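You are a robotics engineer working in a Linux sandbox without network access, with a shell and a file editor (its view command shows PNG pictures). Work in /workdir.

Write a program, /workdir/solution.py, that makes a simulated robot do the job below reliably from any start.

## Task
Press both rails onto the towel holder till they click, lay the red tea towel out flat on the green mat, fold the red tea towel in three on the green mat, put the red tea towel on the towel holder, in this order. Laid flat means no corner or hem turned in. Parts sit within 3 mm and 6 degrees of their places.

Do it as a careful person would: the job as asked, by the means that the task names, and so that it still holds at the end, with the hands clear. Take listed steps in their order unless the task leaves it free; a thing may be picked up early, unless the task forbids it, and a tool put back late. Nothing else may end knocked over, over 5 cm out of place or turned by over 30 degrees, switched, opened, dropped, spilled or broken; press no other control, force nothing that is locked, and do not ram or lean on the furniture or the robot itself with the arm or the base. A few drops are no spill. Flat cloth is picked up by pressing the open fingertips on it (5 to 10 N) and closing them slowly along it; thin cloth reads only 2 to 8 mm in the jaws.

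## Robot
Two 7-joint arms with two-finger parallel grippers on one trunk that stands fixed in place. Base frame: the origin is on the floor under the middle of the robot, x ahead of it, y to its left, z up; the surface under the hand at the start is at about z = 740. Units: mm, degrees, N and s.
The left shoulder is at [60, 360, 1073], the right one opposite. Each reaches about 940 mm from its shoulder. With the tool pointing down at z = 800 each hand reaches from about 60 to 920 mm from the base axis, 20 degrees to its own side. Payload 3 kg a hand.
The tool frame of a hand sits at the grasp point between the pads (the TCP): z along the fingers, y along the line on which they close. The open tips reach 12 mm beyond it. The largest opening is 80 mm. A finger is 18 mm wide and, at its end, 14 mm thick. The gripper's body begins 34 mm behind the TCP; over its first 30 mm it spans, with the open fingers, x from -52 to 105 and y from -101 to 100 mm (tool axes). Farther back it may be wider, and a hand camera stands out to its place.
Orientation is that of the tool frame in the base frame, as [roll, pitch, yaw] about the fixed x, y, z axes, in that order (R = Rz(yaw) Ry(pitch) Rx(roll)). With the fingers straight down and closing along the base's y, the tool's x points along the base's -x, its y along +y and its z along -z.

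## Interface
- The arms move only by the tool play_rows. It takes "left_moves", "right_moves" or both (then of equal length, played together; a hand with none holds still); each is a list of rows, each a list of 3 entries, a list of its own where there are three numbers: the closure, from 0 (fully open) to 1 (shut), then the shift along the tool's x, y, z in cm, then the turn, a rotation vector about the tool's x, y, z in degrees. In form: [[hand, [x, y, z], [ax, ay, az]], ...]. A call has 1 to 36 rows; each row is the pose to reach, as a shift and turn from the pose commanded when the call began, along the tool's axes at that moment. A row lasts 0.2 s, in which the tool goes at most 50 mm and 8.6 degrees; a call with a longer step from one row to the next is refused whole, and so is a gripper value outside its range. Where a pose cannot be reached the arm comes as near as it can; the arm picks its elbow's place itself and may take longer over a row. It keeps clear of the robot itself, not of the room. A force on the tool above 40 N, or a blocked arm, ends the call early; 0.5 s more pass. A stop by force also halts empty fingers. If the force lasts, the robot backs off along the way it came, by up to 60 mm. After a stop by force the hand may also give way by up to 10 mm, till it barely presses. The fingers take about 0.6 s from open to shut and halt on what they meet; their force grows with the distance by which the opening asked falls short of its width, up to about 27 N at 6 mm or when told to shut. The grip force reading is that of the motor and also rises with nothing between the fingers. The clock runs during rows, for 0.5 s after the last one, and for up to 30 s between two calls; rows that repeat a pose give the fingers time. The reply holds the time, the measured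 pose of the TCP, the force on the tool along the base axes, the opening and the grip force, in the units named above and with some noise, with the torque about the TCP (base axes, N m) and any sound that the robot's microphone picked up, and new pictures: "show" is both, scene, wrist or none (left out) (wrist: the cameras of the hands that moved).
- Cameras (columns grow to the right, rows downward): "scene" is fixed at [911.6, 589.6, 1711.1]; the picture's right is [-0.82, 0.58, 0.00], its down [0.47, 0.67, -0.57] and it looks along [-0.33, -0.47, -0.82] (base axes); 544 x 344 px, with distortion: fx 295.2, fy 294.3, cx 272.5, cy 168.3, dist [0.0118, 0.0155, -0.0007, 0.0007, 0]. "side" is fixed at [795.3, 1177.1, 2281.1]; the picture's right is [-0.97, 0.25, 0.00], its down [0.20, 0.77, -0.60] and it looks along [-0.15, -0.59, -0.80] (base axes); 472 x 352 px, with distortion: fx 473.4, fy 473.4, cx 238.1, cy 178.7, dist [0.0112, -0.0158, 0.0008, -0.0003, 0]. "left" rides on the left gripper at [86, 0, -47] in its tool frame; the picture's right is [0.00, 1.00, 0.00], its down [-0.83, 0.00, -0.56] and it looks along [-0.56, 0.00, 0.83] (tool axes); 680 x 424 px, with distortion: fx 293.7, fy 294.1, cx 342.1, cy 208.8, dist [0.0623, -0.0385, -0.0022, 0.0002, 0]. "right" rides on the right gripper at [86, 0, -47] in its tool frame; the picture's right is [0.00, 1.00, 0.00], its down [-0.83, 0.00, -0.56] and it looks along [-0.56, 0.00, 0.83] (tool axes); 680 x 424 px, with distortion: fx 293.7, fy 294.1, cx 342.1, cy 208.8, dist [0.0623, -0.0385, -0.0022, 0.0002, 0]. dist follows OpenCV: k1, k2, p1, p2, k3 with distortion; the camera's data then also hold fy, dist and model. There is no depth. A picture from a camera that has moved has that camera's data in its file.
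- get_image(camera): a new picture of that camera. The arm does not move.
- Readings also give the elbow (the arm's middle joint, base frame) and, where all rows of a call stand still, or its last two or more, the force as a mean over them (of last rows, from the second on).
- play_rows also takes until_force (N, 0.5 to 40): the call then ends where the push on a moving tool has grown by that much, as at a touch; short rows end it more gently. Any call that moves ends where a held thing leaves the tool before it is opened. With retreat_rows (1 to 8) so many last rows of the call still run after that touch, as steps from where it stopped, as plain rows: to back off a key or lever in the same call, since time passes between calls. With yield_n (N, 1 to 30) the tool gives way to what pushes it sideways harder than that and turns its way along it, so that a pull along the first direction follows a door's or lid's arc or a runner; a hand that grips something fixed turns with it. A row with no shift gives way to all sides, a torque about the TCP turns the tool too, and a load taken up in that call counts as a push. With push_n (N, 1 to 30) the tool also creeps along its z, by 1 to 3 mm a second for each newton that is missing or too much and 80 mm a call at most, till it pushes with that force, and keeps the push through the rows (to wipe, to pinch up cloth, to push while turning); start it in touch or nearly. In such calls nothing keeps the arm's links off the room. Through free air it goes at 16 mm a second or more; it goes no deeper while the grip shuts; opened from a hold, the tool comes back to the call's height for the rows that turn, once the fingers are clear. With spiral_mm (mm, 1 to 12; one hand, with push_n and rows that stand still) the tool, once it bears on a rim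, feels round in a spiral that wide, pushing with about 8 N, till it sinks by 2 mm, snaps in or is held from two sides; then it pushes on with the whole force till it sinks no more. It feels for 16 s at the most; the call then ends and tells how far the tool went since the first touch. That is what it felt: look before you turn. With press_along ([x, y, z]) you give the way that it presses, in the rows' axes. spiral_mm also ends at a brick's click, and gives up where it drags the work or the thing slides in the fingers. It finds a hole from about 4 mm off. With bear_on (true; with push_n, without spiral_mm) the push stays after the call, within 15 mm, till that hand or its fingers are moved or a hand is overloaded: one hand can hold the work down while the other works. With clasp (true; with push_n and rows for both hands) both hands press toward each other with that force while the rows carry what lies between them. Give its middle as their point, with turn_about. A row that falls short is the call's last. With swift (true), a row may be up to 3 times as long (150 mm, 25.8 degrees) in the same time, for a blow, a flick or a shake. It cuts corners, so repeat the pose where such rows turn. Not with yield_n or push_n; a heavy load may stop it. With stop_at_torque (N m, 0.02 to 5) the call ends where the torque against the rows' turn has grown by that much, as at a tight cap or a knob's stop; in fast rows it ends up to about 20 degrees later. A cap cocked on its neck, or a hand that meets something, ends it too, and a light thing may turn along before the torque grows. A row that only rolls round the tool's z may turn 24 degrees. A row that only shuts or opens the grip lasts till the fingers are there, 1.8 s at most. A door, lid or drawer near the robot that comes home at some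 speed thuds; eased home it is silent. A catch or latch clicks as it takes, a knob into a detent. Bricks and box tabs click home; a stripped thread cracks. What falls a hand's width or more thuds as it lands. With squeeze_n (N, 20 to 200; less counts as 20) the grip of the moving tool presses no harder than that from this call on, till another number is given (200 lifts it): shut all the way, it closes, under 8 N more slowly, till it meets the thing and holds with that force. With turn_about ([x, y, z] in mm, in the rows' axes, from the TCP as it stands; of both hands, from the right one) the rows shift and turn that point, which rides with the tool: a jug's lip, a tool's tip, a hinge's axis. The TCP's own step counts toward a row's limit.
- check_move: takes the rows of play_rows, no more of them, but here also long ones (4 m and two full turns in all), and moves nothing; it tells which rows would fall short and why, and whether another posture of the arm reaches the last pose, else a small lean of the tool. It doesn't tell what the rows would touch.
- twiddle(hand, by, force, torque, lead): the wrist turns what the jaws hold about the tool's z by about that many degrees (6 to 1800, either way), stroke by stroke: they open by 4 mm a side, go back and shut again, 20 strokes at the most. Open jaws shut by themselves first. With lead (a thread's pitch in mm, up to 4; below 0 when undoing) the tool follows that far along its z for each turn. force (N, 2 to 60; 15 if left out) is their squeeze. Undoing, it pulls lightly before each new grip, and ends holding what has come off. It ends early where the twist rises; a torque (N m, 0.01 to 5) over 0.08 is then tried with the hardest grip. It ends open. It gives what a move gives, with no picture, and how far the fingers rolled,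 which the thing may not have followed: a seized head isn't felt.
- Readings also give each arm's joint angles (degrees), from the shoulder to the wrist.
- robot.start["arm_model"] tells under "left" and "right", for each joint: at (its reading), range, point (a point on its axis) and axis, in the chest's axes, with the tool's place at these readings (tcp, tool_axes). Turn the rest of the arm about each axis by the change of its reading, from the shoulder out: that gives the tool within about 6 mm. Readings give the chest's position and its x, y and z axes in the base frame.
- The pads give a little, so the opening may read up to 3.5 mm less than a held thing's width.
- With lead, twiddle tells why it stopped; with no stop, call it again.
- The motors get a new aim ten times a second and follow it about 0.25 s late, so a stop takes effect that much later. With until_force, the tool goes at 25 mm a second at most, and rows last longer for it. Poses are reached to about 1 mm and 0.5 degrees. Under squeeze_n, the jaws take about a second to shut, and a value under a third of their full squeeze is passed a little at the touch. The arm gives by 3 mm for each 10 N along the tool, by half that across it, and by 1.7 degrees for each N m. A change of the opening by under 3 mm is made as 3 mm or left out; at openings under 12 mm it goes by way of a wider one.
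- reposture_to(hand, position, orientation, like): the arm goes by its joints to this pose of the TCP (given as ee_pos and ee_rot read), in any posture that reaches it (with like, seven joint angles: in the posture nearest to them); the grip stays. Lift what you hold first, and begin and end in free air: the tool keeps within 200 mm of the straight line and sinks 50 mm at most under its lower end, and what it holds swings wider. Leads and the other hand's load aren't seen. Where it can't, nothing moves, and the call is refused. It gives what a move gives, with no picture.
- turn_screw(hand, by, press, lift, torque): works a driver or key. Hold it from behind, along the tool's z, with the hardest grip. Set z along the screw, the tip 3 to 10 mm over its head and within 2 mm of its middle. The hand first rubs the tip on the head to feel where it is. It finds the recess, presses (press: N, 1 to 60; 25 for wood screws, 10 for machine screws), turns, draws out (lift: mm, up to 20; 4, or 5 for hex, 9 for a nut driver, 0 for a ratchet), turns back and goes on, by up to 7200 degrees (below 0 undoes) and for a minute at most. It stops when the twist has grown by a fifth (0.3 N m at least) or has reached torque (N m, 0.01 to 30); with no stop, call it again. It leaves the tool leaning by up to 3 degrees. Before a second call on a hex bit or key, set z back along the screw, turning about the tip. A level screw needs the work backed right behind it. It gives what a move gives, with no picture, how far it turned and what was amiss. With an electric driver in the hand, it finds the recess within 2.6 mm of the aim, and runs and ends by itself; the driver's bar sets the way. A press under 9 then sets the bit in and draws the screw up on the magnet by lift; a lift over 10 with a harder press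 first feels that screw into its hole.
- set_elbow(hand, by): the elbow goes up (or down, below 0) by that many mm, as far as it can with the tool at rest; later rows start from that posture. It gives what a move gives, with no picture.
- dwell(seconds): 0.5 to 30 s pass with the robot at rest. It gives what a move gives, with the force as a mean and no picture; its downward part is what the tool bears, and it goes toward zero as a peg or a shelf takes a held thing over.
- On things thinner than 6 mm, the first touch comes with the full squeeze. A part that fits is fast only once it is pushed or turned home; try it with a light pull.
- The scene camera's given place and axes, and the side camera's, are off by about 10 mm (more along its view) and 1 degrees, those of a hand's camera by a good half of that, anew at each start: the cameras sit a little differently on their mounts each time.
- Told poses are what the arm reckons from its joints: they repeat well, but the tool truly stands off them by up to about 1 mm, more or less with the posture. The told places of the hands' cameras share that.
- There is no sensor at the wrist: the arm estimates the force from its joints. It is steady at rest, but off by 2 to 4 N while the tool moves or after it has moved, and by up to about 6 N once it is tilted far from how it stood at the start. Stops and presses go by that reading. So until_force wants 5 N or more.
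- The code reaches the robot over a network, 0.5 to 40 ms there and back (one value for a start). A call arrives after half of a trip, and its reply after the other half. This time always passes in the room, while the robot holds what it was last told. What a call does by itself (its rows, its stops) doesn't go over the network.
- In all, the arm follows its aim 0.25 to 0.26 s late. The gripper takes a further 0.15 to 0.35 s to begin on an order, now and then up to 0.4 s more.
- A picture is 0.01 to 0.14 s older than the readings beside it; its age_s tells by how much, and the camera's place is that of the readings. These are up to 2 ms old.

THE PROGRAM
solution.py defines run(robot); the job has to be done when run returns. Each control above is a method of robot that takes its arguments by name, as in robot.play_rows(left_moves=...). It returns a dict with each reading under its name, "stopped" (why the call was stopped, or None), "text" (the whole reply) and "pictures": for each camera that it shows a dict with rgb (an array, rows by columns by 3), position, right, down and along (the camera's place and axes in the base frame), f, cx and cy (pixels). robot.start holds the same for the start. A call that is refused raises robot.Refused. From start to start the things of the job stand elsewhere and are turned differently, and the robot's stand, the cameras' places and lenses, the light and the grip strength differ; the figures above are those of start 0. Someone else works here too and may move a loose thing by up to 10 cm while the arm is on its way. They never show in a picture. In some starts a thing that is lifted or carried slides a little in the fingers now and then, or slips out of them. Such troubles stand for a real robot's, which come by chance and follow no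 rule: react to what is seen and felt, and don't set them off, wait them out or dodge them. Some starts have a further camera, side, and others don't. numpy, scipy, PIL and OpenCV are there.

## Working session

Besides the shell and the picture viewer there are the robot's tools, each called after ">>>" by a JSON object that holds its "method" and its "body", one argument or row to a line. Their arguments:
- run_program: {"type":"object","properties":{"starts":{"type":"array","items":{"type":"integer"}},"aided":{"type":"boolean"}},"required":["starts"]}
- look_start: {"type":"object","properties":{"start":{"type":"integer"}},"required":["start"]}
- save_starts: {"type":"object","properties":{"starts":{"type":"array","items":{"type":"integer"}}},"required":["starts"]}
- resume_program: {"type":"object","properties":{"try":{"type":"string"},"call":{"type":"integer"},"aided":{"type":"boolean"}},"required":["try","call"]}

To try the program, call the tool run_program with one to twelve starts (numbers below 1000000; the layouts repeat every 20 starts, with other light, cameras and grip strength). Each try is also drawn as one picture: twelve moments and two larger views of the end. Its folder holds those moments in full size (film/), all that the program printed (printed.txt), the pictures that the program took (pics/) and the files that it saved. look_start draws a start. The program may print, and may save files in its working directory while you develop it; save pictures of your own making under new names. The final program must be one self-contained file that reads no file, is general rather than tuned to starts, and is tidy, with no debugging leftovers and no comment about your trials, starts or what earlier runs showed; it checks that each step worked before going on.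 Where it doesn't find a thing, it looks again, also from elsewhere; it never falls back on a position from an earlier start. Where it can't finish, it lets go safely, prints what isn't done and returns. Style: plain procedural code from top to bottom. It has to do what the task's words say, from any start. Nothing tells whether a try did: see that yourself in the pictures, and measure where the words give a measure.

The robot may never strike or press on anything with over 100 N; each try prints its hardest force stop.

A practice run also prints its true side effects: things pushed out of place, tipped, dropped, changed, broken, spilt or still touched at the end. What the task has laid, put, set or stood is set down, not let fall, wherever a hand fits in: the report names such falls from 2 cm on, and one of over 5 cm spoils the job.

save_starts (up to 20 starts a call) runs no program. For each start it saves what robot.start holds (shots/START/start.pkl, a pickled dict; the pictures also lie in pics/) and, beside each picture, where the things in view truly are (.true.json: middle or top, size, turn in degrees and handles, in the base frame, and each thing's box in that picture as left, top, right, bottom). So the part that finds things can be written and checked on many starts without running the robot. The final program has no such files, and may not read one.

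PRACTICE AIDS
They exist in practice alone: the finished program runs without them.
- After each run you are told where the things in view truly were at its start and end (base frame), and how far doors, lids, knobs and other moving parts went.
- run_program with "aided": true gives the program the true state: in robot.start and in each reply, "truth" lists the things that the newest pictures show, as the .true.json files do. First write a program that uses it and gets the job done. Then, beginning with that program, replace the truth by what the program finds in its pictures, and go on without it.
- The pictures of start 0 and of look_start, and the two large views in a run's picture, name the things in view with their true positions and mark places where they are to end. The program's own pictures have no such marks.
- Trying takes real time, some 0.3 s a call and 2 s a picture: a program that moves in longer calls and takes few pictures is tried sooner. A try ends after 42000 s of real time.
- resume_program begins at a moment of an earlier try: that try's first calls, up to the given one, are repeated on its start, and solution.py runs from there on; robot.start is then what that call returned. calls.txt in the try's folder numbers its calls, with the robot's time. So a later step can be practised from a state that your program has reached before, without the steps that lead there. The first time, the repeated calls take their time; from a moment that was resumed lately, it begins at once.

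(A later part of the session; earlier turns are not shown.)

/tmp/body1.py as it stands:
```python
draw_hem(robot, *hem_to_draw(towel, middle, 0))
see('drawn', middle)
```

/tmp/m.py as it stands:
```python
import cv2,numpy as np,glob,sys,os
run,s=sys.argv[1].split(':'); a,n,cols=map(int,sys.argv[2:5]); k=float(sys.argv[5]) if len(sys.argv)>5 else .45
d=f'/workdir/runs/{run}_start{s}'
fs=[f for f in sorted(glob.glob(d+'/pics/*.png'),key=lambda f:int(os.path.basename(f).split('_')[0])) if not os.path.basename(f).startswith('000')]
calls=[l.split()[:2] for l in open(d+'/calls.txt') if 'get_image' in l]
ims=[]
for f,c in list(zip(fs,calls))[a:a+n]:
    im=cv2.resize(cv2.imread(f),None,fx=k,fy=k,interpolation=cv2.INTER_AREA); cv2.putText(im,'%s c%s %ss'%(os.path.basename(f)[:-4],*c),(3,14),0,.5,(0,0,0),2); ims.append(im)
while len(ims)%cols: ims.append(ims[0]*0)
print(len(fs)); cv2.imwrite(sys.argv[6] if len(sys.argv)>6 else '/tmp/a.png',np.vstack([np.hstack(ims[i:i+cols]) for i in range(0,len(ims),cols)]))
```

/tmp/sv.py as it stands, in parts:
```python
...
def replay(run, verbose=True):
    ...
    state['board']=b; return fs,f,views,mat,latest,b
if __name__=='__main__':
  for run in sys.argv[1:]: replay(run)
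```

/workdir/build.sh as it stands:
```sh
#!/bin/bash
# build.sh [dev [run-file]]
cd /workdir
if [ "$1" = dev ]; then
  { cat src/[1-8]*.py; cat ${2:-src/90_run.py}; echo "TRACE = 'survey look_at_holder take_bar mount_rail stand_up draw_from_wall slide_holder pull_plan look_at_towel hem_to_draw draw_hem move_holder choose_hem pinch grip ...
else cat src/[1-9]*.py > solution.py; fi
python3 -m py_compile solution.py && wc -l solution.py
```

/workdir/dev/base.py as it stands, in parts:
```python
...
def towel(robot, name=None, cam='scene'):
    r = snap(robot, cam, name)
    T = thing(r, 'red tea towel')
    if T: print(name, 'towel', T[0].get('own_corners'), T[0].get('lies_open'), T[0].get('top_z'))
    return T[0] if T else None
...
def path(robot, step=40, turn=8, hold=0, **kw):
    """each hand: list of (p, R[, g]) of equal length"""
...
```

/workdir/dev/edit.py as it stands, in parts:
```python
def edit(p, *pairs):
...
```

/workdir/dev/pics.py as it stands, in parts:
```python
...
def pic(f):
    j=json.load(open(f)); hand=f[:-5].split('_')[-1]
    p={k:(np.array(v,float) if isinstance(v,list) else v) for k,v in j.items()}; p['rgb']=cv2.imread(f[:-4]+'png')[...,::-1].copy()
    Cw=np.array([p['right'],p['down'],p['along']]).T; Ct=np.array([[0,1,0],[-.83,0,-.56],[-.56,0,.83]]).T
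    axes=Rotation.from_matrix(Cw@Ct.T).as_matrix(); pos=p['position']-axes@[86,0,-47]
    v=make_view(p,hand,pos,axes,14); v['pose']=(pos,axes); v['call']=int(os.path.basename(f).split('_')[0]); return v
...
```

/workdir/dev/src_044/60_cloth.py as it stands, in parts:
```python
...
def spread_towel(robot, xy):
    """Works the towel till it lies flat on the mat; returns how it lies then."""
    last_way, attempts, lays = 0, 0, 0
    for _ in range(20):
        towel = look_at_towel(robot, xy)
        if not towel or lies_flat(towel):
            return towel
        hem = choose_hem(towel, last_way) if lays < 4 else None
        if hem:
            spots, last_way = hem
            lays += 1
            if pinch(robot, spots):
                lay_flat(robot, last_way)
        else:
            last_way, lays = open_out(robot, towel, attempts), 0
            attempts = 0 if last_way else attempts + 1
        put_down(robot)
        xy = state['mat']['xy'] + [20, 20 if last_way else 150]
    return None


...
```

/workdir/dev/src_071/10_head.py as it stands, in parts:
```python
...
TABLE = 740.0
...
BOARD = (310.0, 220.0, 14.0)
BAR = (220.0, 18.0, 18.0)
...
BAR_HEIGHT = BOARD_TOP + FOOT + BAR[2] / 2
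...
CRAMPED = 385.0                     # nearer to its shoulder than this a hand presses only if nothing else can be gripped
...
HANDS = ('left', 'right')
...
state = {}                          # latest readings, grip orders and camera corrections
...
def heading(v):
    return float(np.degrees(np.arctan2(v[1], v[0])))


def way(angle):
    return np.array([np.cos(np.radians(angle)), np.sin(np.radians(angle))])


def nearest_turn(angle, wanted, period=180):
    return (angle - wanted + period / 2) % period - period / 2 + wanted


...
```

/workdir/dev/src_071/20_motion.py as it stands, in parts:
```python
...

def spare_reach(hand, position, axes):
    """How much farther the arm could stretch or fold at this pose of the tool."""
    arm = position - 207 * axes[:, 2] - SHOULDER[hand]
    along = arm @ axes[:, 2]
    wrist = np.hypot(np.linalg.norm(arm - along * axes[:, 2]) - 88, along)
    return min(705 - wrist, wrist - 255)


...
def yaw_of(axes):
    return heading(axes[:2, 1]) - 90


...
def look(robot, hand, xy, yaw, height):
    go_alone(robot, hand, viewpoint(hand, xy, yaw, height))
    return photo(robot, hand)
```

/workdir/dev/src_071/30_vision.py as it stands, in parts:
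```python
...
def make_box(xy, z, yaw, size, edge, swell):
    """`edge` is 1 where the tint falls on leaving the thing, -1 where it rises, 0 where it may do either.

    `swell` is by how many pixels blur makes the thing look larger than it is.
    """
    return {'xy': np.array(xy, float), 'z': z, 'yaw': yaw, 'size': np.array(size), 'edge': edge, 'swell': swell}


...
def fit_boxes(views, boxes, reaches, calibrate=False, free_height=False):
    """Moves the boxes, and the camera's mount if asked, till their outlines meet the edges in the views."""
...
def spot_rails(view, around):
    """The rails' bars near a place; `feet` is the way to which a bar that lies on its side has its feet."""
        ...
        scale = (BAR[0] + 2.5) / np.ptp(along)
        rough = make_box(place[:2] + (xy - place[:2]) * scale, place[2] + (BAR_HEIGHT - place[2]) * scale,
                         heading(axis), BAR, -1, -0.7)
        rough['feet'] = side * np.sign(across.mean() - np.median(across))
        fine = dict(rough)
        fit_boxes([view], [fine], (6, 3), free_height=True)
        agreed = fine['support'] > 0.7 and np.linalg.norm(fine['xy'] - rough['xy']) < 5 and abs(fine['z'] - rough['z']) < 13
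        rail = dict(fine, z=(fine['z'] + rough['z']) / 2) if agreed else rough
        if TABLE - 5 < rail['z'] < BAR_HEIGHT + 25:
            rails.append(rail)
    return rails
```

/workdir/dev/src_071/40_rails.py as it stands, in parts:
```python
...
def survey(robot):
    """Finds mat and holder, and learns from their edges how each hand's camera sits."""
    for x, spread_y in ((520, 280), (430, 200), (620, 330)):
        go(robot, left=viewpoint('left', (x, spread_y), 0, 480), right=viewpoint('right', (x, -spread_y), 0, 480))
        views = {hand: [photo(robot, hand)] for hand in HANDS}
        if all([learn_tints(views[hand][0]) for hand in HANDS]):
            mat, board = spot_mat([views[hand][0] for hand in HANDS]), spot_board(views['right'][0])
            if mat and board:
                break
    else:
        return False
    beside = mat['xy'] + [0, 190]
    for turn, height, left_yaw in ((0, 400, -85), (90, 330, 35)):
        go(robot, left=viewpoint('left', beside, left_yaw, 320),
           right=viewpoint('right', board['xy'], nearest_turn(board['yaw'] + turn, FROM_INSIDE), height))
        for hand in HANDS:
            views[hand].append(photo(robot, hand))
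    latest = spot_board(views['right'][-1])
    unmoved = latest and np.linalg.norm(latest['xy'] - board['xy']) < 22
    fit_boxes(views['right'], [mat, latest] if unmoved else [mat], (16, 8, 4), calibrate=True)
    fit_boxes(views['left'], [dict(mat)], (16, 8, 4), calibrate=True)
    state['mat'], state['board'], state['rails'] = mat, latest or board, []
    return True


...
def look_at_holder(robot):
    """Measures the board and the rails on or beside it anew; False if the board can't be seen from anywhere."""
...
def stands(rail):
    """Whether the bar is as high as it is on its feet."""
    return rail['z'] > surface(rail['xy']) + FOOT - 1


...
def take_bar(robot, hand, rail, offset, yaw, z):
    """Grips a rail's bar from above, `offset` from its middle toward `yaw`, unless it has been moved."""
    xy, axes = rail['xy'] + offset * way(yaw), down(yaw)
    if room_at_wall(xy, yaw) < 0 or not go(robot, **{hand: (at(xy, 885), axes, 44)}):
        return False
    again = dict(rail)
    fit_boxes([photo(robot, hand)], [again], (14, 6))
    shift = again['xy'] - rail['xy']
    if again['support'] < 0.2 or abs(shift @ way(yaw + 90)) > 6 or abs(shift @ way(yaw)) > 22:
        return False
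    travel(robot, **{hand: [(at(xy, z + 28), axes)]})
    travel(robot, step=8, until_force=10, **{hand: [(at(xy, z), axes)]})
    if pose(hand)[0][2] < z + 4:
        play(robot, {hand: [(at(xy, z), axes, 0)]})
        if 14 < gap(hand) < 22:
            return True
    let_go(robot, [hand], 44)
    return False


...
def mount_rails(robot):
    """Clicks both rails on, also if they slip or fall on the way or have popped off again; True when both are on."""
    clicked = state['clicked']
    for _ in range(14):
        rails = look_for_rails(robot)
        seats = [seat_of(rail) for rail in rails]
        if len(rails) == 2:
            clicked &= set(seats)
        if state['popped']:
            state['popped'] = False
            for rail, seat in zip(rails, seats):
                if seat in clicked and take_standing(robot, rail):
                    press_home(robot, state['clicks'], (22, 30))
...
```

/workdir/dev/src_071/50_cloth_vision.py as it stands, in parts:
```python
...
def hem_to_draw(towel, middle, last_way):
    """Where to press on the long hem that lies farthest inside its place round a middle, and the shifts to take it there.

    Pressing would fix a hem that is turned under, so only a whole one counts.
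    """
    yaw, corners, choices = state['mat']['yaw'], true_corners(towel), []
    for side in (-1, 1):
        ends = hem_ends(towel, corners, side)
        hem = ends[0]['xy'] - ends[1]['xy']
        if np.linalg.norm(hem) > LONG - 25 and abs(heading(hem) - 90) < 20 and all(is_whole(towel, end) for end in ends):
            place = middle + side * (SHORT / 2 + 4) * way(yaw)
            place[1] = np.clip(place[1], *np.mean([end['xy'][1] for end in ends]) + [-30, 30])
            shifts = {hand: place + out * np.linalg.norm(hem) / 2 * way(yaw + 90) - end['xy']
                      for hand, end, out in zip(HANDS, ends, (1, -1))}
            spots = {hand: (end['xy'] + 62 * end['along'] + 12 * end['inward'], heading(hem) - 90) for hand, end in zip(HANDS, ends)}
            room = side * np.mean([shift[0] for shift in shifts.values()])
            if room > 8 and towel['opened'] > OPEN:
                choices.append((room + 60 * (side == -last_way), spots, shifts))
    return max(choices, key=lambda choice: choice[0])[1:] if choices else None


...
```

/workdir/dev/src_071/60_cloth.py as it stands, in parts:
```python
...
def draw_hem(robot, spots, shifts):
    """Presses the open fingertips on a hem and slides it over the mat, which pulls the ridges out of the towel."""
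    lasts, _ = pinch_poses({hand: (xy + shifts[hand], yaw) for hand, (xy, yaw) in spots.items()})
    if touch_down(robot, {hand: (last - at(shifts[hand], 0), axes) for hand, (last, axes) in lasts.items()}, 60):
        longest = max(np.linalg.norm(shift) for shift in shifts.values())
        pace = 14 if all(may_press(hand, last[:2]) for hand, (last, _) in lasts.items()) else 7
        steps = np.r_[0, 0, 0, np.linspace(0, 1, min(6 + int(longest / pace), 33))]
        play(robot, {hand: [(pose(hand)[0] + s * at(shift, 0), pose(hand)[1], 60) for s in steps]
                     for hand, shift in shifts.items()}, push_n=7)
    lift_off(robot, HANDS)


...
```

```bash
cd /workdir; cat runs/072*/log.txt runs/072*/joints.txt
```

```text
 262.7    1 photo v01 left call 1 0.99 [[717, 167, 741], [443, 157, 741], [451, -276, 741], [720, -277, 744]]
 262.7    1 > hem_to_draw ([420.0, -55.0] 0)
 262.7    1 < hem_to_draw ({left:([459.2, 101.4] 0.56) right:([464.9, -210.8] 0.56)} {left:[-168.0, -0.5] right:[-172.3, -0.5]}) w 13.6 13.7
 262.7    1 > draw_hem ({left:([459.2, 101.4] 0.56) right:([464.9, -210.8] 0.56)} {left:[-168.0, -0.5] right:[-172.3, -0.5]})
 269.2   11   ! call 4 {'until_force': 5} r [469.4, -211.6, 755.9] F[-1.1, -0.1, 5.0] w60.0 miss 2 stopped in row 6 (right hand): the force on the tool changed by as much as was asked; the  []
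 276.3   33   ! call 5 {'push_n': 7} l [293.7, 101.5, 755.9] F[-1.2, -0.4, 3.7] w59.5 r [299.2, -211.4, 762.1] F[0.4, -1.2, 2.2] w60.0 miss 7  []
 278.0   37 < draw_hem None w 59.6 60.0
 281.0   40 ! unroll right True [-24.5, -9.6, 56.6, 164.4, 26.9, 42.2, 6.5] [-4.4, -10.8, 3.1, 134.4, -0.1, 81.3, -1.8]
 284.1   43 photo v02 left call 10 0.99 [[512, 230, 744], [264, 150, 741], [390, -271, 741], [645, -191, 744]]
 284.1   43 > lies_flat (0)
 284.1   43 < lies_flat True w 13.7 14.3
 284.1   43 SNAP drawn open 0.96 flat True off 54
2 l [464, 102, 852] yaw 0 tilt 14 q [25, 16, 5, 132, 9, 45, 24] elbow [206, 282, 1355] w 59.6
2 r [469, -210, 853] yaw 0 tilt 19 q [-19, 16, 36, 136, -4, 50, 21] elbow [218, -362, 1359] w 60.0
3 l [462, 101, 758] yaw 0 tilt 15 q [26, 29, 5, 130, 9, 34, 23] elbow [261, 255, 1308] w 59.6
3 r [469, -211, 759] yaw 0 tilt 19 q [-14, 31, 29, 134, -16, 39, 27] elbow [287, -375, 1307] w 60.0
4 r [469, -212, 756] yaw 0 tilt 19 q [-14, 31, 29, 134, -16, 39, 28] elbow [289, -375, 1305] w 60.0
5 l [294, 102, 756] yaw 0 tilt 14 q [30, 19, 16, 155, 18, 18, 28] elbow [203, 253, 1347] w 59.5
5 r [299, -211, 762] yaw 0 tilt 20 q [-16, 17, 37, 163, -9, 23, 30] elbow [224, -354, 1355] w 60.0
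6 l [294, 101, 834] yaw 0 tilt 14 q [29, 2, 17, 158, 19, 32, 29] elbow [127, 296, 1386] w 59.6
6 r [300, -211, 842] yaw 0 tilt 20 q [-24, -10, 57, 164, 27, 42, 6] elbow [81, -294, 1392] w 60.0
7 r [299, -211, 900] yaw 0 tilt 20 q [-17, -25, 49, 163, 32, 58, 2] elbow [-4, -274, 1382] w 60.0
9 l [481, -54, 1133] yaw 0 tilt 23 q [27, 18, 15, 84, 10, 95, 41] elbow [205, 262, 1348] w 13.7
9 r [440, -370, 1030] yaw 0 tilt 24 q [-4, -11, 3, 134, 0, 81, -2] elbow [82, -357, 1399] w 14.3
```

```bash
cd /workdir; python3 - <<'E'
exec(open('dev/edit.py').read())
edit('60_cloth.py', ("""                     for hand, shift in shifts.items()}, push_n=7)""", """                     for hand, shift in shifts.items()}, push_n=7 + 14 * tilt)"""),
("""        steps = np.r_[0, 0, 0, np.linspace(0, 1, min(6 + int(longest / pace), 33))]
""","""        steps = np.r_[0, 0, 0, np.linspace(0, 1, min(6 + int(longest / pace), 33))]
        tilt = max(np.linalg.norm(axes[:2, 2]) for _, axes in lasts.values())
"""))
E
python3 dev/redraw.py /tmp/body1.py
```

```text
1626 solution.py
```

>>> {"method": "resume_program", "body": {
  "try": "071_start178",
  "call": 107,
  "aided": true
}}

```text
start 178: the program ran to its end; ended at 284 s after 11 calls; force stops 0; side effects: none; picture: runs/073_start178/film.png
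truly, at the start (base frame, mm): towel holder middle [449.0, -381.0, 754.0], turned -29.0 degrees; side rail middle [480.0, -398.0, 778.0], turned -29.0 degrees; side rail middle [417.0, -363.0, 778.0], turned -29.0 degrees; red tea towel middle [305.0, 309.0, 763.0], its own corners [[337.0, 285.0, 741.0], [379.0, 213.0, 784.0], [225.0, 311.0, 743.0], [327.0, 470.0, 745.0]], 23% lying open; green mat top [420.0, -55.0, 740.0], turned -90.0 degrees; towel holder top [449.0, -381.0, 754.0], turned -29.0 degrees
truly, at the end (base frame, mm): towel holder middle [501.0, -484.0, 754.0], turned -26.0 degrees; side rail middle [590.0, -529.0, 778.0], turned -26.0 degrees; side rail middle [411.0, -440.0, 778.0], turned -26.0 degrees; red tea towel middle [417.0, -59.0, 741.0], its own corners [[551.0, 165.0, 741.0], [276.0, 157.0, 742.0], [280.0, -276.0, 741.0], [553.0, -279.0, 744.0]], 98% lying open; green mat top [420.0, -55.0, 740.0], turned -90.0 degrees; towel holder top [501.0, -484.0, 754.0], turned -26.0 degrees
```

```bash
cd /workdir; cat runs/073*/log.txt; sed -n 5,8p runs/073*/joints.txt
```

```text
 262.7    0 photo v01 left call 1 0.99 [[717, 167, 741], [443, 157, 741], [451, -276, 741], [720, -277, 744]]
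 262.7    0 > hem_to_draw ([420.0, -55.0] 0)
 262.7    0 < hem_to_draw ({left:([458.5, 100.7] 0.48) right:([464.6, -210.7] 0.48)} {left:[-168.4, -0.3] right:[-172.1, -0.3]}) w 13.6 13.7
 262.7    0 > draw_hem ({left:([458.5, 100.7] 0.48) right:([464.6, -210.7] 0.48)} {left:[-168.4, -0.3] right:[-172.1, -0.3]})
 269.0   11   ! call 4 {'until_force': 5} r [468.8, -210.7, 756.1] F[-1.2, 0.6, 3.0] w60.0 miss 2 stopped in row 6 (right hand): the force on the tool changed by as much as was asked; the  []
 276.2   31   ! call 5 {'push_n': np.float64(11.788282006559362)} l [293.9, 99.8, 755.8] F[-0.3, -0.5, 8.0] w59.6 r [296.6, -211.0, 756.1] F[1.8, -0.7, 4.5] w60.0 miss 2  []
 277.9   35 < draw_hem None w 59.6 60.0
 280.9   38 ! unroll right True [-26.8, -8.3, 59.1, 165.0, 27.1, 40.0, 6.7] [-4.5, -10.7, 3.2, 134.3, 0.0, 81.4, -1.6]
 284.0   40 photo v02 left call 10 0.98 [[551, 165, 741], [276, 157, 742], [280, -276, 741], [553, -279, 744]]
 284.0   41 > lies_flat (0)
 284.0   41 < lies_flat True w 13.7 14.3
 284.0   41 SNAP drawn open 0.97 flat True off -25
4 r [469, -211, 756] yaw 0 tilt 19 q [-14, 31, 29, 134, -16, 39, 28] elbow [289, -375, 1305] w 60.0
5 l [294, 100, 756] yaw 0 tilt 14 q [30, 19, 15, 155, 18, 18, 28] elbow [203, 252, 1346] w 59.6
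5 r [297, -211, 756] yaw 0 tilt 19 q [-14, 19, 35, 163, -11, 21, 32] elbow [232, -355, 1351] w 60.0
6 l [292, 100, 832] yaw 0 tilt 14 q [29, 2, 17, 158, 19, 31, 29] elbow [128, 294, 1386] w 59.6
```

```bash
cd /workdir; cat > /tmp/r6.py <<'E'
exec(open('/tmp/sv.py').read().split("if __name__=='__main__':\n  for")[0])
fs,f,views,mat,latest,b=replay('071:176',False)
state['board']=make_box((413,-316),747,178,BOARD,0,0)
N=lambda p:int(os.path.basename(p).split('_')[0])
fs=[p for p in fs if N(p)>=85 and 'right' in p]; last=None
for p in fs:
    v=pic(p)
    if v['position'][2]<960 and last:
        again=dict(last); fit_boxes([v],[again],(14,6)); yaw=yaw_of(v['pose'][1]); s=again['xy']-last['xy']
        free=dict(last); fit_boxes([v],[free],(14,6,3),free_height=True)
        print(N(p),'CHECK at',v['pose'][0],'yaw %d'%yaw,f(again),'shift along %.1f across %.1f'%(s@way(yaw),s@way(yaw+90)),'free',f(free),spot_rails(v,last['xy']))
    else:
        R=spot_rails(v,state['board']['xy']); print(N(p),[f(r)+('stands' if stands(r) else '') for r in R])
        R=[r for r in R if abs(r['xy'][1]+217)>30]; last=R[0] if R else last
E
python3 /tmp/r6.py; sed -n 92,104p runs/071_start176/calls.txt | tr '\n' ';'; python3 /tmp/m.py 071:176 52 18 6 .45 /tmp/a.png
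```

```text
85 ['(417.5 -215.0 z793.3 yaw 178.3 sup 1.01)stands']
87 ['(417.2 -214.9 z793.1 yaw 178.2 sup 1.04)stands']
89 ['(416.5 -215.2 z791.3 yaw 178.3 sup 1.03)stands']
92 ['(434.2 -621.7 z742.0 yaw 176.9 sup -1.00)', '(416.7 -215.0 z792.6 yaw 178.3 sup 1.03)stands']
94 CHECK at [ 339.7 -615.7  887.8] yaw -4 (442.4 -615.5 z742.0 yaw 174.8 sup 0.44) shift along 7.7 across 6.8 free (439.0 -615.3 z751.7 yaw 175.3 sup 0.50) []
96 ['(417.7 -215.2 z793.3 yaw 178.2 sup 0.93)stands']
99 ['(418.0 -215.2 z793.2 yaw 178.2 sup 1.01)stands']
101 ['(435.2 -624.9 z735.2 yaw 175.5 sup -1.00)', '(417.0 -215.2 z790.0 yaw 178.2 sup 1.03)stands']
103 CHECK at [ 340.8 -616.2  886.4] yaw -2 (444.5 -613.9 z735.2 yaw 175.3 sup 0.29) shift along 8.8 across 11.4 free (437.4 -615.4 z756.8 yaw 175.3 sup 0.57) []
106 ['(417.5 -215.1 z793.0 yaw 178.2 sup 0.94)stands']
108 ['(417.5 -215.1 z793.1 yaw 178.1 sup 1.03)stands']
110 ['(434.3 -618.2 z744.3 yaw 178.0 sup -1.00)', '(416.8 -215.0 z791.2 yaw 178.3 sup 1.04)stands']
113 CHECK at [ 339.  -613.8  885.4] yaw -2 (441.6 -614.7 z744.3 yaw 175.2 sup 0.43) shift along 7.2 across 3.8 free (444.2 -615.1 z739.9 yaw 175.3 sup 0.51) []
127 ['(417.1 -215.4 z794.0 yaw 178.2 sup 0.96)stands']
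129 ['(417.3 -215.2 z793.3 yaw 178.1 sup 1.01)stands']
131 ['(427.7 -625.1 z736.5 yaw 178.8 sup -1.00)', '(416.7 -215.0 z791.5 yaw 178.2 sup 1.06)stands']
133 CHECK at [ 331.2 -620.7  885.9] yaw -1 (435.7 -614.9 z736.5 yaw 177.5 sup 0.38) shift along 7.7 across 10.4 free (411.2 -616.0 z797.7 yaw 178.5 sup 0.26) []
138 ['(417.7 -215.0 z793.3 yaw 178.3 sup 0.99)stands']
140 ['(417.7 -214.4 z792.2 yaw 178.1 sup 1.00)stands']
142 ['(429.2 -616.8 z745.4 yaw 178.1 sup 0.78)', '(416.5 -215.0 z791.1 yaw 178.2 sup 1.01)stands']
145 CHECK at [ 335.2 -617.9  886.4] yaw -2 (432.9 -615.0 z745.4 yaw 177.6 sup 0.28) shift along 3.6 across 1.9 free (420.5 -615.7 z778.2 yaw 177.9 sup 0.41) []
147 ['(417.5 -214.8 z793.3 yaw 178.2 sup 0.99)stands']
149 ['(417.3 -215.5 z794.1 yaw 178.2 sup 1.01)stands']
151 ['(416.8 -215.0 z790.9 yaw 178.2 sup 1.00)stands']
153 ['(427.8 -621.3 z743.6 yaw 177.8 sup -1.00)', '(417.2 -215.2 z793.2 yaw 178.3 sup 1.01)stands']
156 CHECK at [ 332.5 -619.2  887.7] yaw -1 (435.1 -615.4 z743.6 yaw 178.8 sup 0.34) shift along 7.1 across 6.1 free (416.7 -616.5 z788.4 yaw 177.8 sup 0.28) []
158 ['(417.6 -214.8 z792.7 yaw 178.2 sup 0.96)stands']
160 ['(417.3 -214.6 z791.5 yaw 178.1 sup 1.04)stands']
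162 ['(428.6 -622.7 z740.3 yaw 176.9 sup -1.00)', '(416.8 -214.4 z789.1 yaw 178.3 sup 1.03)stands']
165 CHECK at [ 333.5 -618.   888.4] yaw -2 (436.4 -615.8 z740.3 yaw 177.4 sup 0.37) shift along 7.5 across 7.2 free (403.2 -644.4 z811.8 yaw 158.9 sup 0.04) []
167 ['(417.6 -215.3 z793.4 yaw 178.3 sup 1.00)stands']
169 ['(417.7 -215.1 z793.3 yaw 178.1 sup 1.03)stands']
171 ['(426.9 -623.7 z739.9 yaw 178.2 sup -1.00)', '(416.8 -215.5 z791.9 yaw 178.3 sup 1.00)stands']
173 CHECK at [ 332.2 -620.   886.8] yaw -1 (434.1 -615.0 z739.9 yaw 177.8 sup 0.35) shift along 6.9 across 8.9 free (414.3 -616.1 z789.6 yaw 178.1 sup 0.10) []
176 ['(417.2 -215.1 z794.6 yaw 178.1 sup 0.93)stands']
178 ['(417.2 -214.7 z792.9 yaw 178.2 sup 1.00)stands']
180 ['(428.5 -622.5 z740.0 yaw 179.7 sup -1.00)', '(416.7 -215.2 z791.8 yaw 178.2 sup 0.99)stands']
182 CHECK at [ 333.6 -618.6  886.3] yaw -1 (434.4 -614.9 z740.0 yaw 177.5 sup 0.31) shift along 5.7 across 7.7 free (403.6 -613.5 z811.9 yaw 182.0 sup 0.04) []
184 ['(417.7 -215.1 z793.4 yaw 178.2 sup 0.99)stands']
187 ['(417.2 -214.9 z794.2 yaw 178.2 sup 1.03)stands']
189 ['(428.3 -622.5 z740.7 yaw 176.9 sup -1.00)', '(416.6 -215.3 z793.2 yaw 178.3 sup 1.04)stands']
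191 CHECK at [ 333.5 -616.2  886.9] yaw -3 (435.7 -615.9 z740.7 yaw 177.4 sup 0.35) shift along 7.0 across 7.0 free (409.8 -614.5 z805.2 yaw 178.4 sup 0.43) []
193 ['(417.9 -214.7 z792.8 yaw 178.2 sup 0.99)stands']
195 ['(417.8 -214.7 z792.8 yaw 178.1 sup 1.03)stands']
198 ['(417.1 -214.6 z791.0 yaw 178.3 sup 0.99)stands']
200 ['(427.9 -620.7 z743.8 yaw 177.5 sup -1.00)', '(417.2 -215.3 z792.8 yaw 178.3 sup 1.01)stands']
202 CHECK at [ 333.6 -615.9  886.2] yaw -2 (434.7 -615.6 z743.8 yaw 177.7 sup 0.32) shift along 6.6 across 5.3 free (440.7 -616.6 z731.2 yaw 177.5 sup 0.46) []
92 151.0 s get_image;93 152.1 s play_rows;94 153.8 s play_rows;95 155.2 s play_rows;96 156.6 s play_rows;97 158.1 s play_rows;98 163.4 s play_rows;99 167.7 s play_rows;100 169.4 s play_rows;101 170.6 s play_rows;102 171.7 s play_rows;103 175.0 s play_rows;104 175.0 s get_image;68
```

View /tmp/a.png

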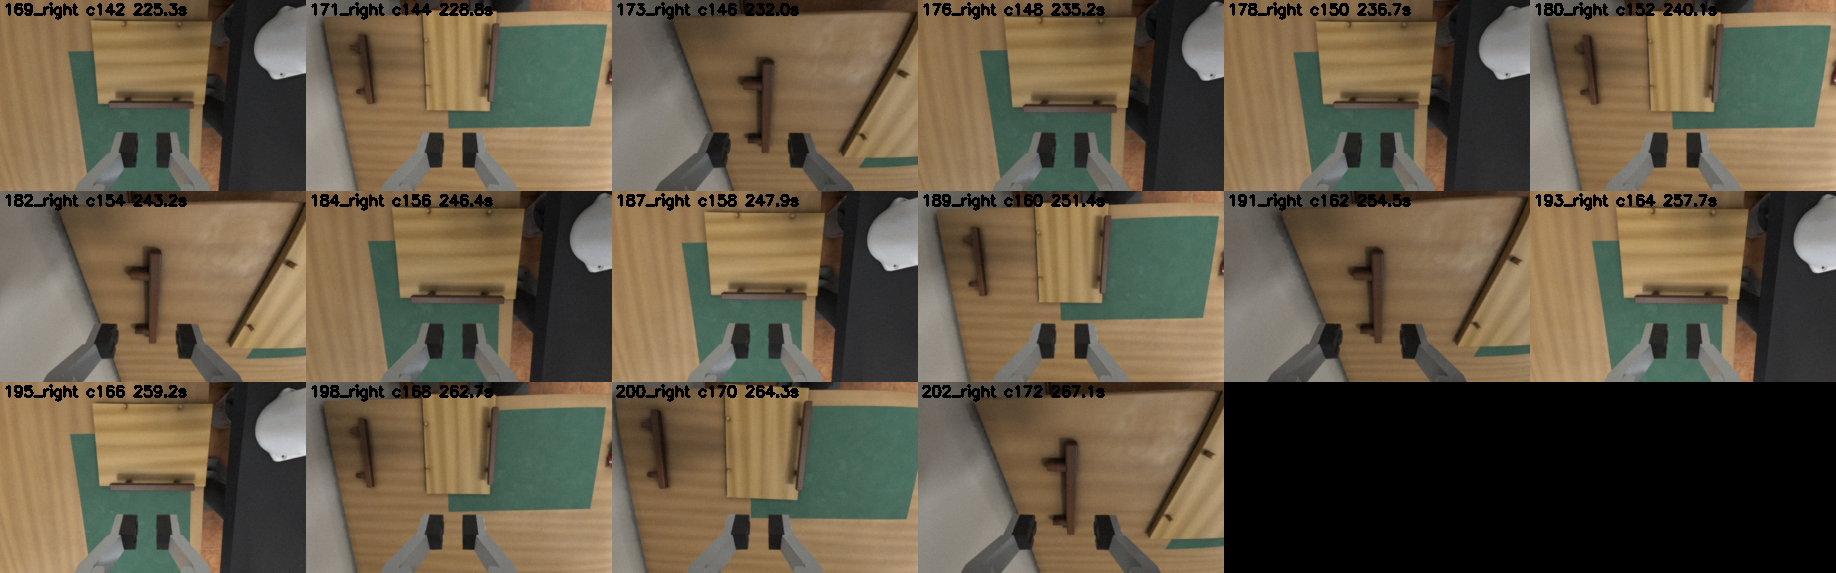

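```bash
cd /workdir; python3 - <<'E'
exec(open('dev/edit.py').read())
edit('60_cloth.py', ("push_n=7 + 14 * tilt)", "push_n=float(7 + 14 * tilt))"),
 ('''"""Presses the open fingertips on a hem and slides it over the mat, which pulls the ridges out of the towel."""''',
  '''"""Presses the open fingertips on a hem and slides it over the mat, which pulls the ridges out of the towel.

    A tilted hand reads more force than there is, so it is asked for more.
    """'''))
edit('50_cloth_vision.py', ("abs(heading(hem) - 90) < 20 and", "abs(heading(hem) - 90) < 28 and"))
edit('30_vision.py', ("""        if TABLE - 5 < rail['z'] < BAR_HEIGHT + 25:
            rails.append(rail)
""", """        if TABLE - 10 < rail['z'] < BAR_HEIGHT + 25:
            z = max(rail['z'], TABLE + BAR[2] / 2)
            rails.append(dict(rail, z=z, xy=place[:2] + (rail['xy'] - place[:2]) * (place[2] - z) / (place[2] - rail['z'])))
"""))
edit('40_rails.py', ("abs(shift @ way(yaw + 90)) > 6 or", "abs(shift @ way(yaw + 90)) > (6 if stands(rail) else 10) or"),
 ("    for _ in range(14):\n        rails = look_for_rails", "    for _ in range(20):\n        rails = look_for_rails"),
 ('''    """Finds mat and holder, and learns from their edges how each hand's camera sits."""
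''', '''    """Finds mat and holder, and learns from their edges how each hand's camera sits.

    A camera's twist about its own axis shows only between views that are aimed at places far apart.
    """
'''),
 ("    beside = mat['xy'] + [0, 190]\n", "    views['right'].append(look(robot, 'right', mat['xy'] + [0, 60], 0, 420))\n    beside = mat['xy'] + [0, 190]\n"))
E
python3 /tmp/r6.py | grep CHECK | cut -c1-140
cat > /tmp/run_sv.py <<'E'
def run(robot):
    state.clear()
    state.update(readings=robot.start, opening={hand: 80 for hand in HANDS}, clicks=0, clicked=set(), popped=False,
                 cramped=CRAMPED, rails=[], tints={}, mount={hand: np.zeros(6) for hand in HANDS})
    survey(robot); look_at_holder(robot)
    T = {t['name']: t for t in robot.get_image(camera='scene')['truth']}; H = T['towel holder']; B = state['board']
    print('board err', (B['xy'] - (H.get('top') or H['centre'])[:2]).round(1), 'yaw err %.2f' % nearest_turn(B['yaw'] - H['yaw'] - 90, 0), 'mat', (state['mat']['xy'] - T['green mat']['top'][:2]).round(1), '%.2f' % state['mat']['yaw'], state['mount']['right'].round(1))
E
./build.sh dev /tmp/run_sv.py
```

```text
94 CHECK at [ 339.7 -615.7  887.8] yaw -4 (439.6 -615.5 z749.0 yaw 175.1 sup 0.43) shift along 5.6 across 1.3 free (439.5 -615.3 z750.9 yaw 
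103 CHECK at [ 340.8 -616.2  886.4] yaw -2 (440.1 -615.3 z749.0 yaw 175.0 sup 0.41) shift along 5.4 across 0.5 free (439.0 -615.4 z752.9 yaw
113 CHECK at [ 339.  -613.8  885.4] yaw -2 (439.9 -615.1 z749.0 yaw 175.0 sup 0.43) shift along 5.8 across 0.0 free (425.0 -615.0 z784.2 yaw
133 CHECK at [ 331.2 -620.7  885.9] yaw -1 (431.4 -615.7 z749.0 yaw 177.5 sup 0.43) shift along 4.0 across 0.9 free (403.6 -619.9 z814.6 yaw
145 CHECK at [ 335.2 -617.9  886.4] yaw -2 (433.9 -615.3 z749.0 yaw 177.6 sup 0.34) shift along 4.9 across -0.8 free (402.6 -614.7 z822.5 ya
156 CHECK at [ 332.5 -619.2  887.7] yaw -1 (433.0 -615.8 z749.0 yaw 178.4 sup 0.41) shift along 5.4 across 1.5 free (419.8 -616.2 z780.9 yaw
165 CHECK at [ 333.5 -618.   888.4] yaw -2 (433.2 -615.4 z749.0 yaw 178.0 sup 0.40) shift along 4.8 across 1.5 free (404.3 -614.6 z813.8 yaw
173 CHECK at [ 332.2 -620.   886.8] yaw -1 (433.9 -615.5 z749.0 yaw 177.8 sup 0.41) shift along 7.2 across 2.1 free (415.1 -616.3 z787.5 yaw
182 CHECK at [ 333.6 -618.6  886.3] yaw -1 (431.0 -615.7 z749.0 yaw 177.5 sup 0.41) shift along 2.7 across 0.7 free (406.3 -616.2 z807.5 yaw
191 CHECK at [ 333.5 -616.2  886.9] yaw -3 (432.7 -615.7 z749.0 yaw 178.0 sup 0.44) shift along 4.5 across 1.3 free (401.5 -613.7 z825.2 yaw
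202 CHECK at [ 333.6 -615.9  886.2] yaw -2 (432.8 -616.1 z749.0 yaw 177.6 sup 0.43) shift along 4.9 across 0.8 free (448.4 -616.5 z713.1 yaw
1625 solution.py
```

>>> {"method": "run_program", "body": {
  "starts": [173,172,180,181,176,166],
  "aided": true
}}

```text
start 173: the program ran to its end; ended at 15 s after 14 calls; force stops 0; side effects: none; picture: runs/074_start173/film.png
truly, at the start (base frame, mm): towel holder middle [524.0, -316.0, 754.0], turned -15.0 degrees; side rail middle [559.0, -325.0, 778.0], turned -15.0 degrees; side rail middle [489.0, -307.0, 778.0], turned -15.0 degrees; red tea towel middle [456.0, 335.0, 761.0], its own corners [[495.0, 308.0, 742.0], [518.0, 218.0, 765.0], [355.0, 441.0, 742.0], [490.0, 457.0, 742.0]], 27% lying open; green mat top [520.0, -5.0, 740.0], turned -90.0 degrees; towel holder top [524.0, -316.0, 754.0], turned -15.0 degrees
truly, at the end (base frame, mm): towel holder middle [524.0, -316.0, 754.0], turned -15.0 degrees; side rail middle [559.0, -325.0, 778.0], turned -15.0 degrees; side rail middle [489.0, -307.0, 778.0], turned -15.0 degrees; red tea towel middle [456.0, 335.0, 761.0], its own corners [[495.0, 308.0, 742.0], [518.0, 218.0, 765.0], [355.0, 441.0, 742.0], [490.0, 457.0, 742.0]], 27% lying open; green mat top [520.0, -5.0, 740.0], turned -90.0 degrees; towel holder top [524.0, -316.0, 754.0], turned -15.0 degrees
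board err [-1.2 -1.9] yaw err -0.00 mat [ 1.1 -1. ] -0.35 [-4.4 -2.8  8.2  0.7  0.5 -0.2]

start 172: the program ran to its end; ended at 17 s after 14 calls; force stops 0; side effects: none; picture: runs/074_start172/film.png
truly, at the start (base frame, mm): towel holder middle [562.0, -341.0, 754.0], turned 146.0 degrees; side rail middle [532.0, -321.0, 778.0], turned 146.0 degrees; side rail middle [592.0, -361.0, 778.0], turned 146.0 degrees; red tea towel middle [402.0, 374.0, 758.0], its own corners [[442.0, 362.0, 741.0], [509.0, 282.0, 762.0], [331.0, 378.0, 741.0], [458.0, 480.0, 750.0]], 26% lying open; green mat top [470.0, 45.0, 740.0], turned -90.0 degrees; towel holder top [562.0, -341.0, 754.0], turned 146.0 degrees
truly, at the end (base frame, mm): towel holder middle [562.0, -341.0, 754.0], turned 146.0 degrees; side rail middle [532.0, -321.0, 778.0], turned 146.0 degrees; side rail middle [592.0, -361.0, 778.0], turned 146.0 degrees; red tea towel middle [402.0, 374.0, 758.0], its own corners [[442.0, 362.0, 741.0], [509.0, 282.0, 762.0], [331.0, 378.0, 741.0], [458.0, 480.0, 750.0]], 26% lying open; green mat top [470.0, 45.0, 740.0], turned -90.0 degrees; towel holder top [562.0, -341.0, 754.0], turned 146.0 degrees
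board err [-1.  -0.3] yaw err 0.04 mat [-0.6  0.6] 0.02 [ 0.5  1.9  5.4 -0.2 -0.3 -0.2]

start 180: the program ran to its end; ended at 15 s after 14 calls; force stops 0; side effects: none; picture: runs/074_start180/film.png
truly, at the start (base frame, mm): towel holder middle [476.0, -335.0, 754.0], turned 130.0 degrees; side rail middle [453.0, -308.0, 778.0], turned 130.0 degrees; side rail middle [499.0, -363.0, 778.0], turned 130.0 degrees; red tea towel middle [442.0, 367.0, 762.0], its own corners [[473.0, 348.0, 741.0], [506.0, 261.0, 742.0], [362.0, 409.0, 741.0], [508.0, 468.0, 742.0]], 21% lying open; green mat top [470.0, -5.0, 740.0], turned -90.0 degrees; towel holder top [476.0, -335.0, 754.0], turned 130.0 degrees
truly, at the end (base frame, mm): towel holder middle [476.0, -335.0, 754.0], turned 130.0 degrees; side rail middle [453.0, -308.0, 778.0], turned 130.0 degrees; side rail middle [499.0, -363.0, 778.0], turned 130.0 degrees; red tea towel middle [442.0, 367.0, 762.0], its own corners [[473.0, 348.0, 741.0], [506.0, 261.0, 742.0], [362.0, 409.0, 741.0], [508.0, 468.0, 742.0]], 21% lying open; green mat top [470.0, -5.0, 740.0], turned -90.0 degrees; towel holder top [476.0, -335.0, 754.0], turned 130.0 degrees
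board err [ 0.1 -2. ] yaw err -0.33 mat [ 0.9 -0.7] -0.07 [ 1.6  4.3 14.4  0.3  0.4  0.1]

start 181: the program ran to its end; ended at 17 s after 14 calls; force stops 0; side effects: none; picture: runs/074_start181/film.png
truly, at the start (base frame, mm): towel holder middle [644.0, -203.0, 754.0], turned -129.0 degrees; side rail middle [621.0, -231.0, 778.0], turned -129.0 degrees; side rail middle [666.0, -175.0, 778.0], turned -129.0 degrees; red tea towel middle [497.0, 426.0, 763.0], its own corners [[532.0, 392.0, 741.0], [559.0, 303.0, 766.0], [416.0, 449.0, 741.0], [535.0, 562.0, 741.0]], 25% lying open; green mat top [620.0, 45.0, 740.0], turned -90.0 degrees; towel holder top [644.0, -203.0, 754.0], turned -129.0 degrees
truly, at the end (base frame, mm): towel holder middle [644.0, -203.0, 754.0], turned -129.0 degrees; side rail middle [621.0, -231.0, 778.0], turned -129.0 degrees; side rail middle [666.0, -175.0, 778.0], turned -129.0 degrees; red tea towel middle [497.0, 426.0, 763.0], its own corners [[532.0, 392.0, 741.0], [559.0, 303.0, 766.0], [416.0, 449.0, 741.0], [535.0, 562.0, 741.0]], 25% lying open; green mat top [620.0, 45.0, 740.0], turned -90.0 degrees; towel holder top [644.0, -203.0, 754.0], turned -129.0 degrees
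board err [-0.7 -0.8] yaw err 0.17 mat [0.5 0.2] -0.06 [ 3.2 -2.6  5.5  0.4 -0.2 -0. ]

start 176: the program ran to its end; ended at 17 s after 14 calls; force stops 0; side effects: none; picture: runs/074_start176/film.png
truly, at the start (base frame, mm): towel holder middle [446.0, -514.0, 754.0], turned 88.0 degrees; side rail middle [447.0, -478.0, 778.0], turned 88.0 degrees; side rail middle [444.0, -550.0, 778.0], turned 88.0 degrees; red tea towel middle [418.0, 273.0, 763.0], its own corners [[450.0, 255.0, 741.0], [496.0, 181.0, 767.0], [302.0, 305.0, 743.0], [464.0, 405.0, 754.0]], 23% lying open; green mat top [470.0, -105.0, 740.0], turned -90.0 degrees; towel holder top [446.0, -514.0, 754.0], turned 88.0 degrees
truly, at the end (base frame, mm): towel holder middle [446.0, -514.0, 754.0], turned 88.0 degrees; side rail middle [447.0, -478.0, 778.0], turned 88.0 degrees; side rail middle [444.0, -550.0, 778.0], turned 88.0 degrees; red tea towel middle [418.0, 273.0, 763.0], its own corners [[450.0, 255.0, 741.0], [496.0, 181.0, 767.0], [302.0, 305.0, 743.0], [464.0, 405.0, 754.0]], 23% lying open; green mat top [470.0, -105.0, 740.0], turned -90.0 degrees; towel holder top [446.0, -514.0, 754.0], turned 88.0 degrees
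board err [ 0.2 -0.8] yaw err 0.30 mat [-0.1  1.9] 0.12 [ 3.7  4.1 -2.3  0.2 -0.5  0.5]

start 166: the program ran to its end; ended at 15 s after 14 calls; force stops 0; side effects: none; picture: runs/074_start166/film.png
truly, at the start (base frame, mm): towel holder middle [619.0, -375.0, 754.0], turned 7.0 degrees; side rail middle [654.0, -371.0, 778.0], turned 7.0 degrees; side rail middle [583.0, -379.0, 778.0], turned 7.0 degrees; red tea towel middle [620.0, 274.0, 760.0], its own corners [[651.0, 249.0, 741.0], [679.0, 159.0, 764.0], [536.0, 316.0, 742.0], [695.0, 393.0, 741.0]], 23% lying open; green mat top [620.0, -105.0, 740.0], turned -90.0 degrees; towel holder top [619.0, -375.0, 754.0], turned 7.0 degrees
truly, at the end (base frame, mm): towel holder middle [619.0, -375.0, 754.0], turned 7.0 degrees; side rail middle [654.0, -371.0, 778.0], turned 7.0 degrees; side rail middle [583.0, -379.0, 778.0], turned 7.0 degrees; red tea towel middle [620.0, 274.0, 760.0], its own corners [[651.0, 249.0, 741.0], [679.0, 159.0, 764.0], [536.0, 316.0, 742.0], [695.0, 393.0, 741.0]], 23% lying open; green mat top [620.0, -105.0, 740.0], turned -90.0 degrees; towel holder top [619.0, -375.0, 754.0], turned 7.0 degrees
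board err [-0.1 -1.6] yaw err -0.33 mat [ 1.2 -0.8] -0.10 [ 4.5  4.5 11.3  0.2  0.4 -0.4]
```

```bash
cd /workdir; ./build.sh; wc -l solution.py src/*; ls dev | head -100; diff -r src dev/src_071
```

```text
1607 solution.py
  1607 solution.py
    77 src/10_head.py
   282 src/20_motion.py
   241 src/30_vision.py
   332 src/40_rails.py
   313 src/50_cloth_vision.py
   298 src/60_cloth.py
    64 src/90_run.py
  3214 total
after.py
allv.py
base.py
body_carry.py
body_carry_across.py
body_carry_along.py
body_catch.py
body_film.py
body_lay.py
body_plough1.py
body_press.py
body_pull.py
body_push_carry.py
body_rub.py
body_seat.py
cam.py
carry_view.py
cells.py
choose.py
close.py
corpus.py
edit.py
exp_lay.py
exp_stats.py
fake.py
fin.py
fl.py
hard.py
hooks.py
landed.py
layouts.py
lays.py
lays2.py
laystats.py
mk.py
mont.py
mont2.py
neat.py
off.py
peeks.py
persist.py
pics.py
plans.py
redraw.py
refold.py
rej.py
rel.py
rough.py
short.sh
solution_057.py
spans.py
src_013
src_020
src_044
src_045
src_050
src_054
src_055
src_056
src_059
src_071
stack.py
story.py
strip.py
towels.py
variants.py
diff -r src/30_vision.py dev/src_071/30_vision.py
238,240c238,239
<         if TABLE - 10 < rail['z'] < BAR_HEIGHT + 25:
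<             z = max(rail['z'], TABLE + BAR[2] / 2)
<             rails.append(dict(rail, z=z, xy=place[:2] + (rail['xy'] - place[:2]) * (place[2] - z) / (place[2] - rail['z'])))
---
>         if TABLE - 5 < rail['z'] < BAR_HEIGHT + 25:
>             rails.append(rail)
diff -r src/40_rails.py dev/src_071/40_rails.py
4,7c4
<     """Finds mat and holder, and learns from their edges how each hand's camera sits.
< 
<     A camera's twist about its own axis shows only between views that are aimed at places far apart.
<     """
---
>     """Finds mat and holder, and learns from their edges how each hand's camera sits."""
17d13
<     views['right'].append(look(robot, 'right', mat['xy'] + [0, 60], 0, 420))
104c100
<     if again['support'] < 0.2 or abs(shift @ way(yaw + 90)) > (6 if stands(rail) else 10) or abs(shift @ way(yaw)) > 22:
---
>     if again['support'] < 0.2 or abs(shift @ way(yaw + 90)) > 6 or abs(shift @ way(yaw)) > 22:
282c278
<     for _ in range(20):
---
>     for _ in range(14):
diff -r src/50_cloth_vision.py dev/src_071/50_cloth_vision.py
287c287
<         if np.linalg.norm(hem) > LONG - 25 and abs(heading(hem) - 90) < 28 and all(is_whole(towel, end) for end in ends):
---
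>         if np.linalg.norm(hem) > LONG - 25 and abs(heading(hem) - 90) < 20 and all(is_whole(towel, end) for end in ends):
diff -r src/60_cloth.py dev/src_071/60_cloth.py
31,34c31
<     """Presses the open fingertips on a hem and slides it over the mat, which pulls the ridges out of the towel.
< 
<     A tilted hand reads more force than there is, so it is asked for more.
<     """
---
>     """Presses the open fingertips on a hem and slides it over the mat, which pulls the ridges out of the towel."""
40d36
<         tilt = max(np.linalg.norm(axes[:2, 2]) for _, axes in lasts.values())
42c38
<                      for hand, shift in shifts.items()}, push_n=float(7 + 14 * tilt))
---
>                      for hand, shift in shifts.items()}, push_n=7)
```

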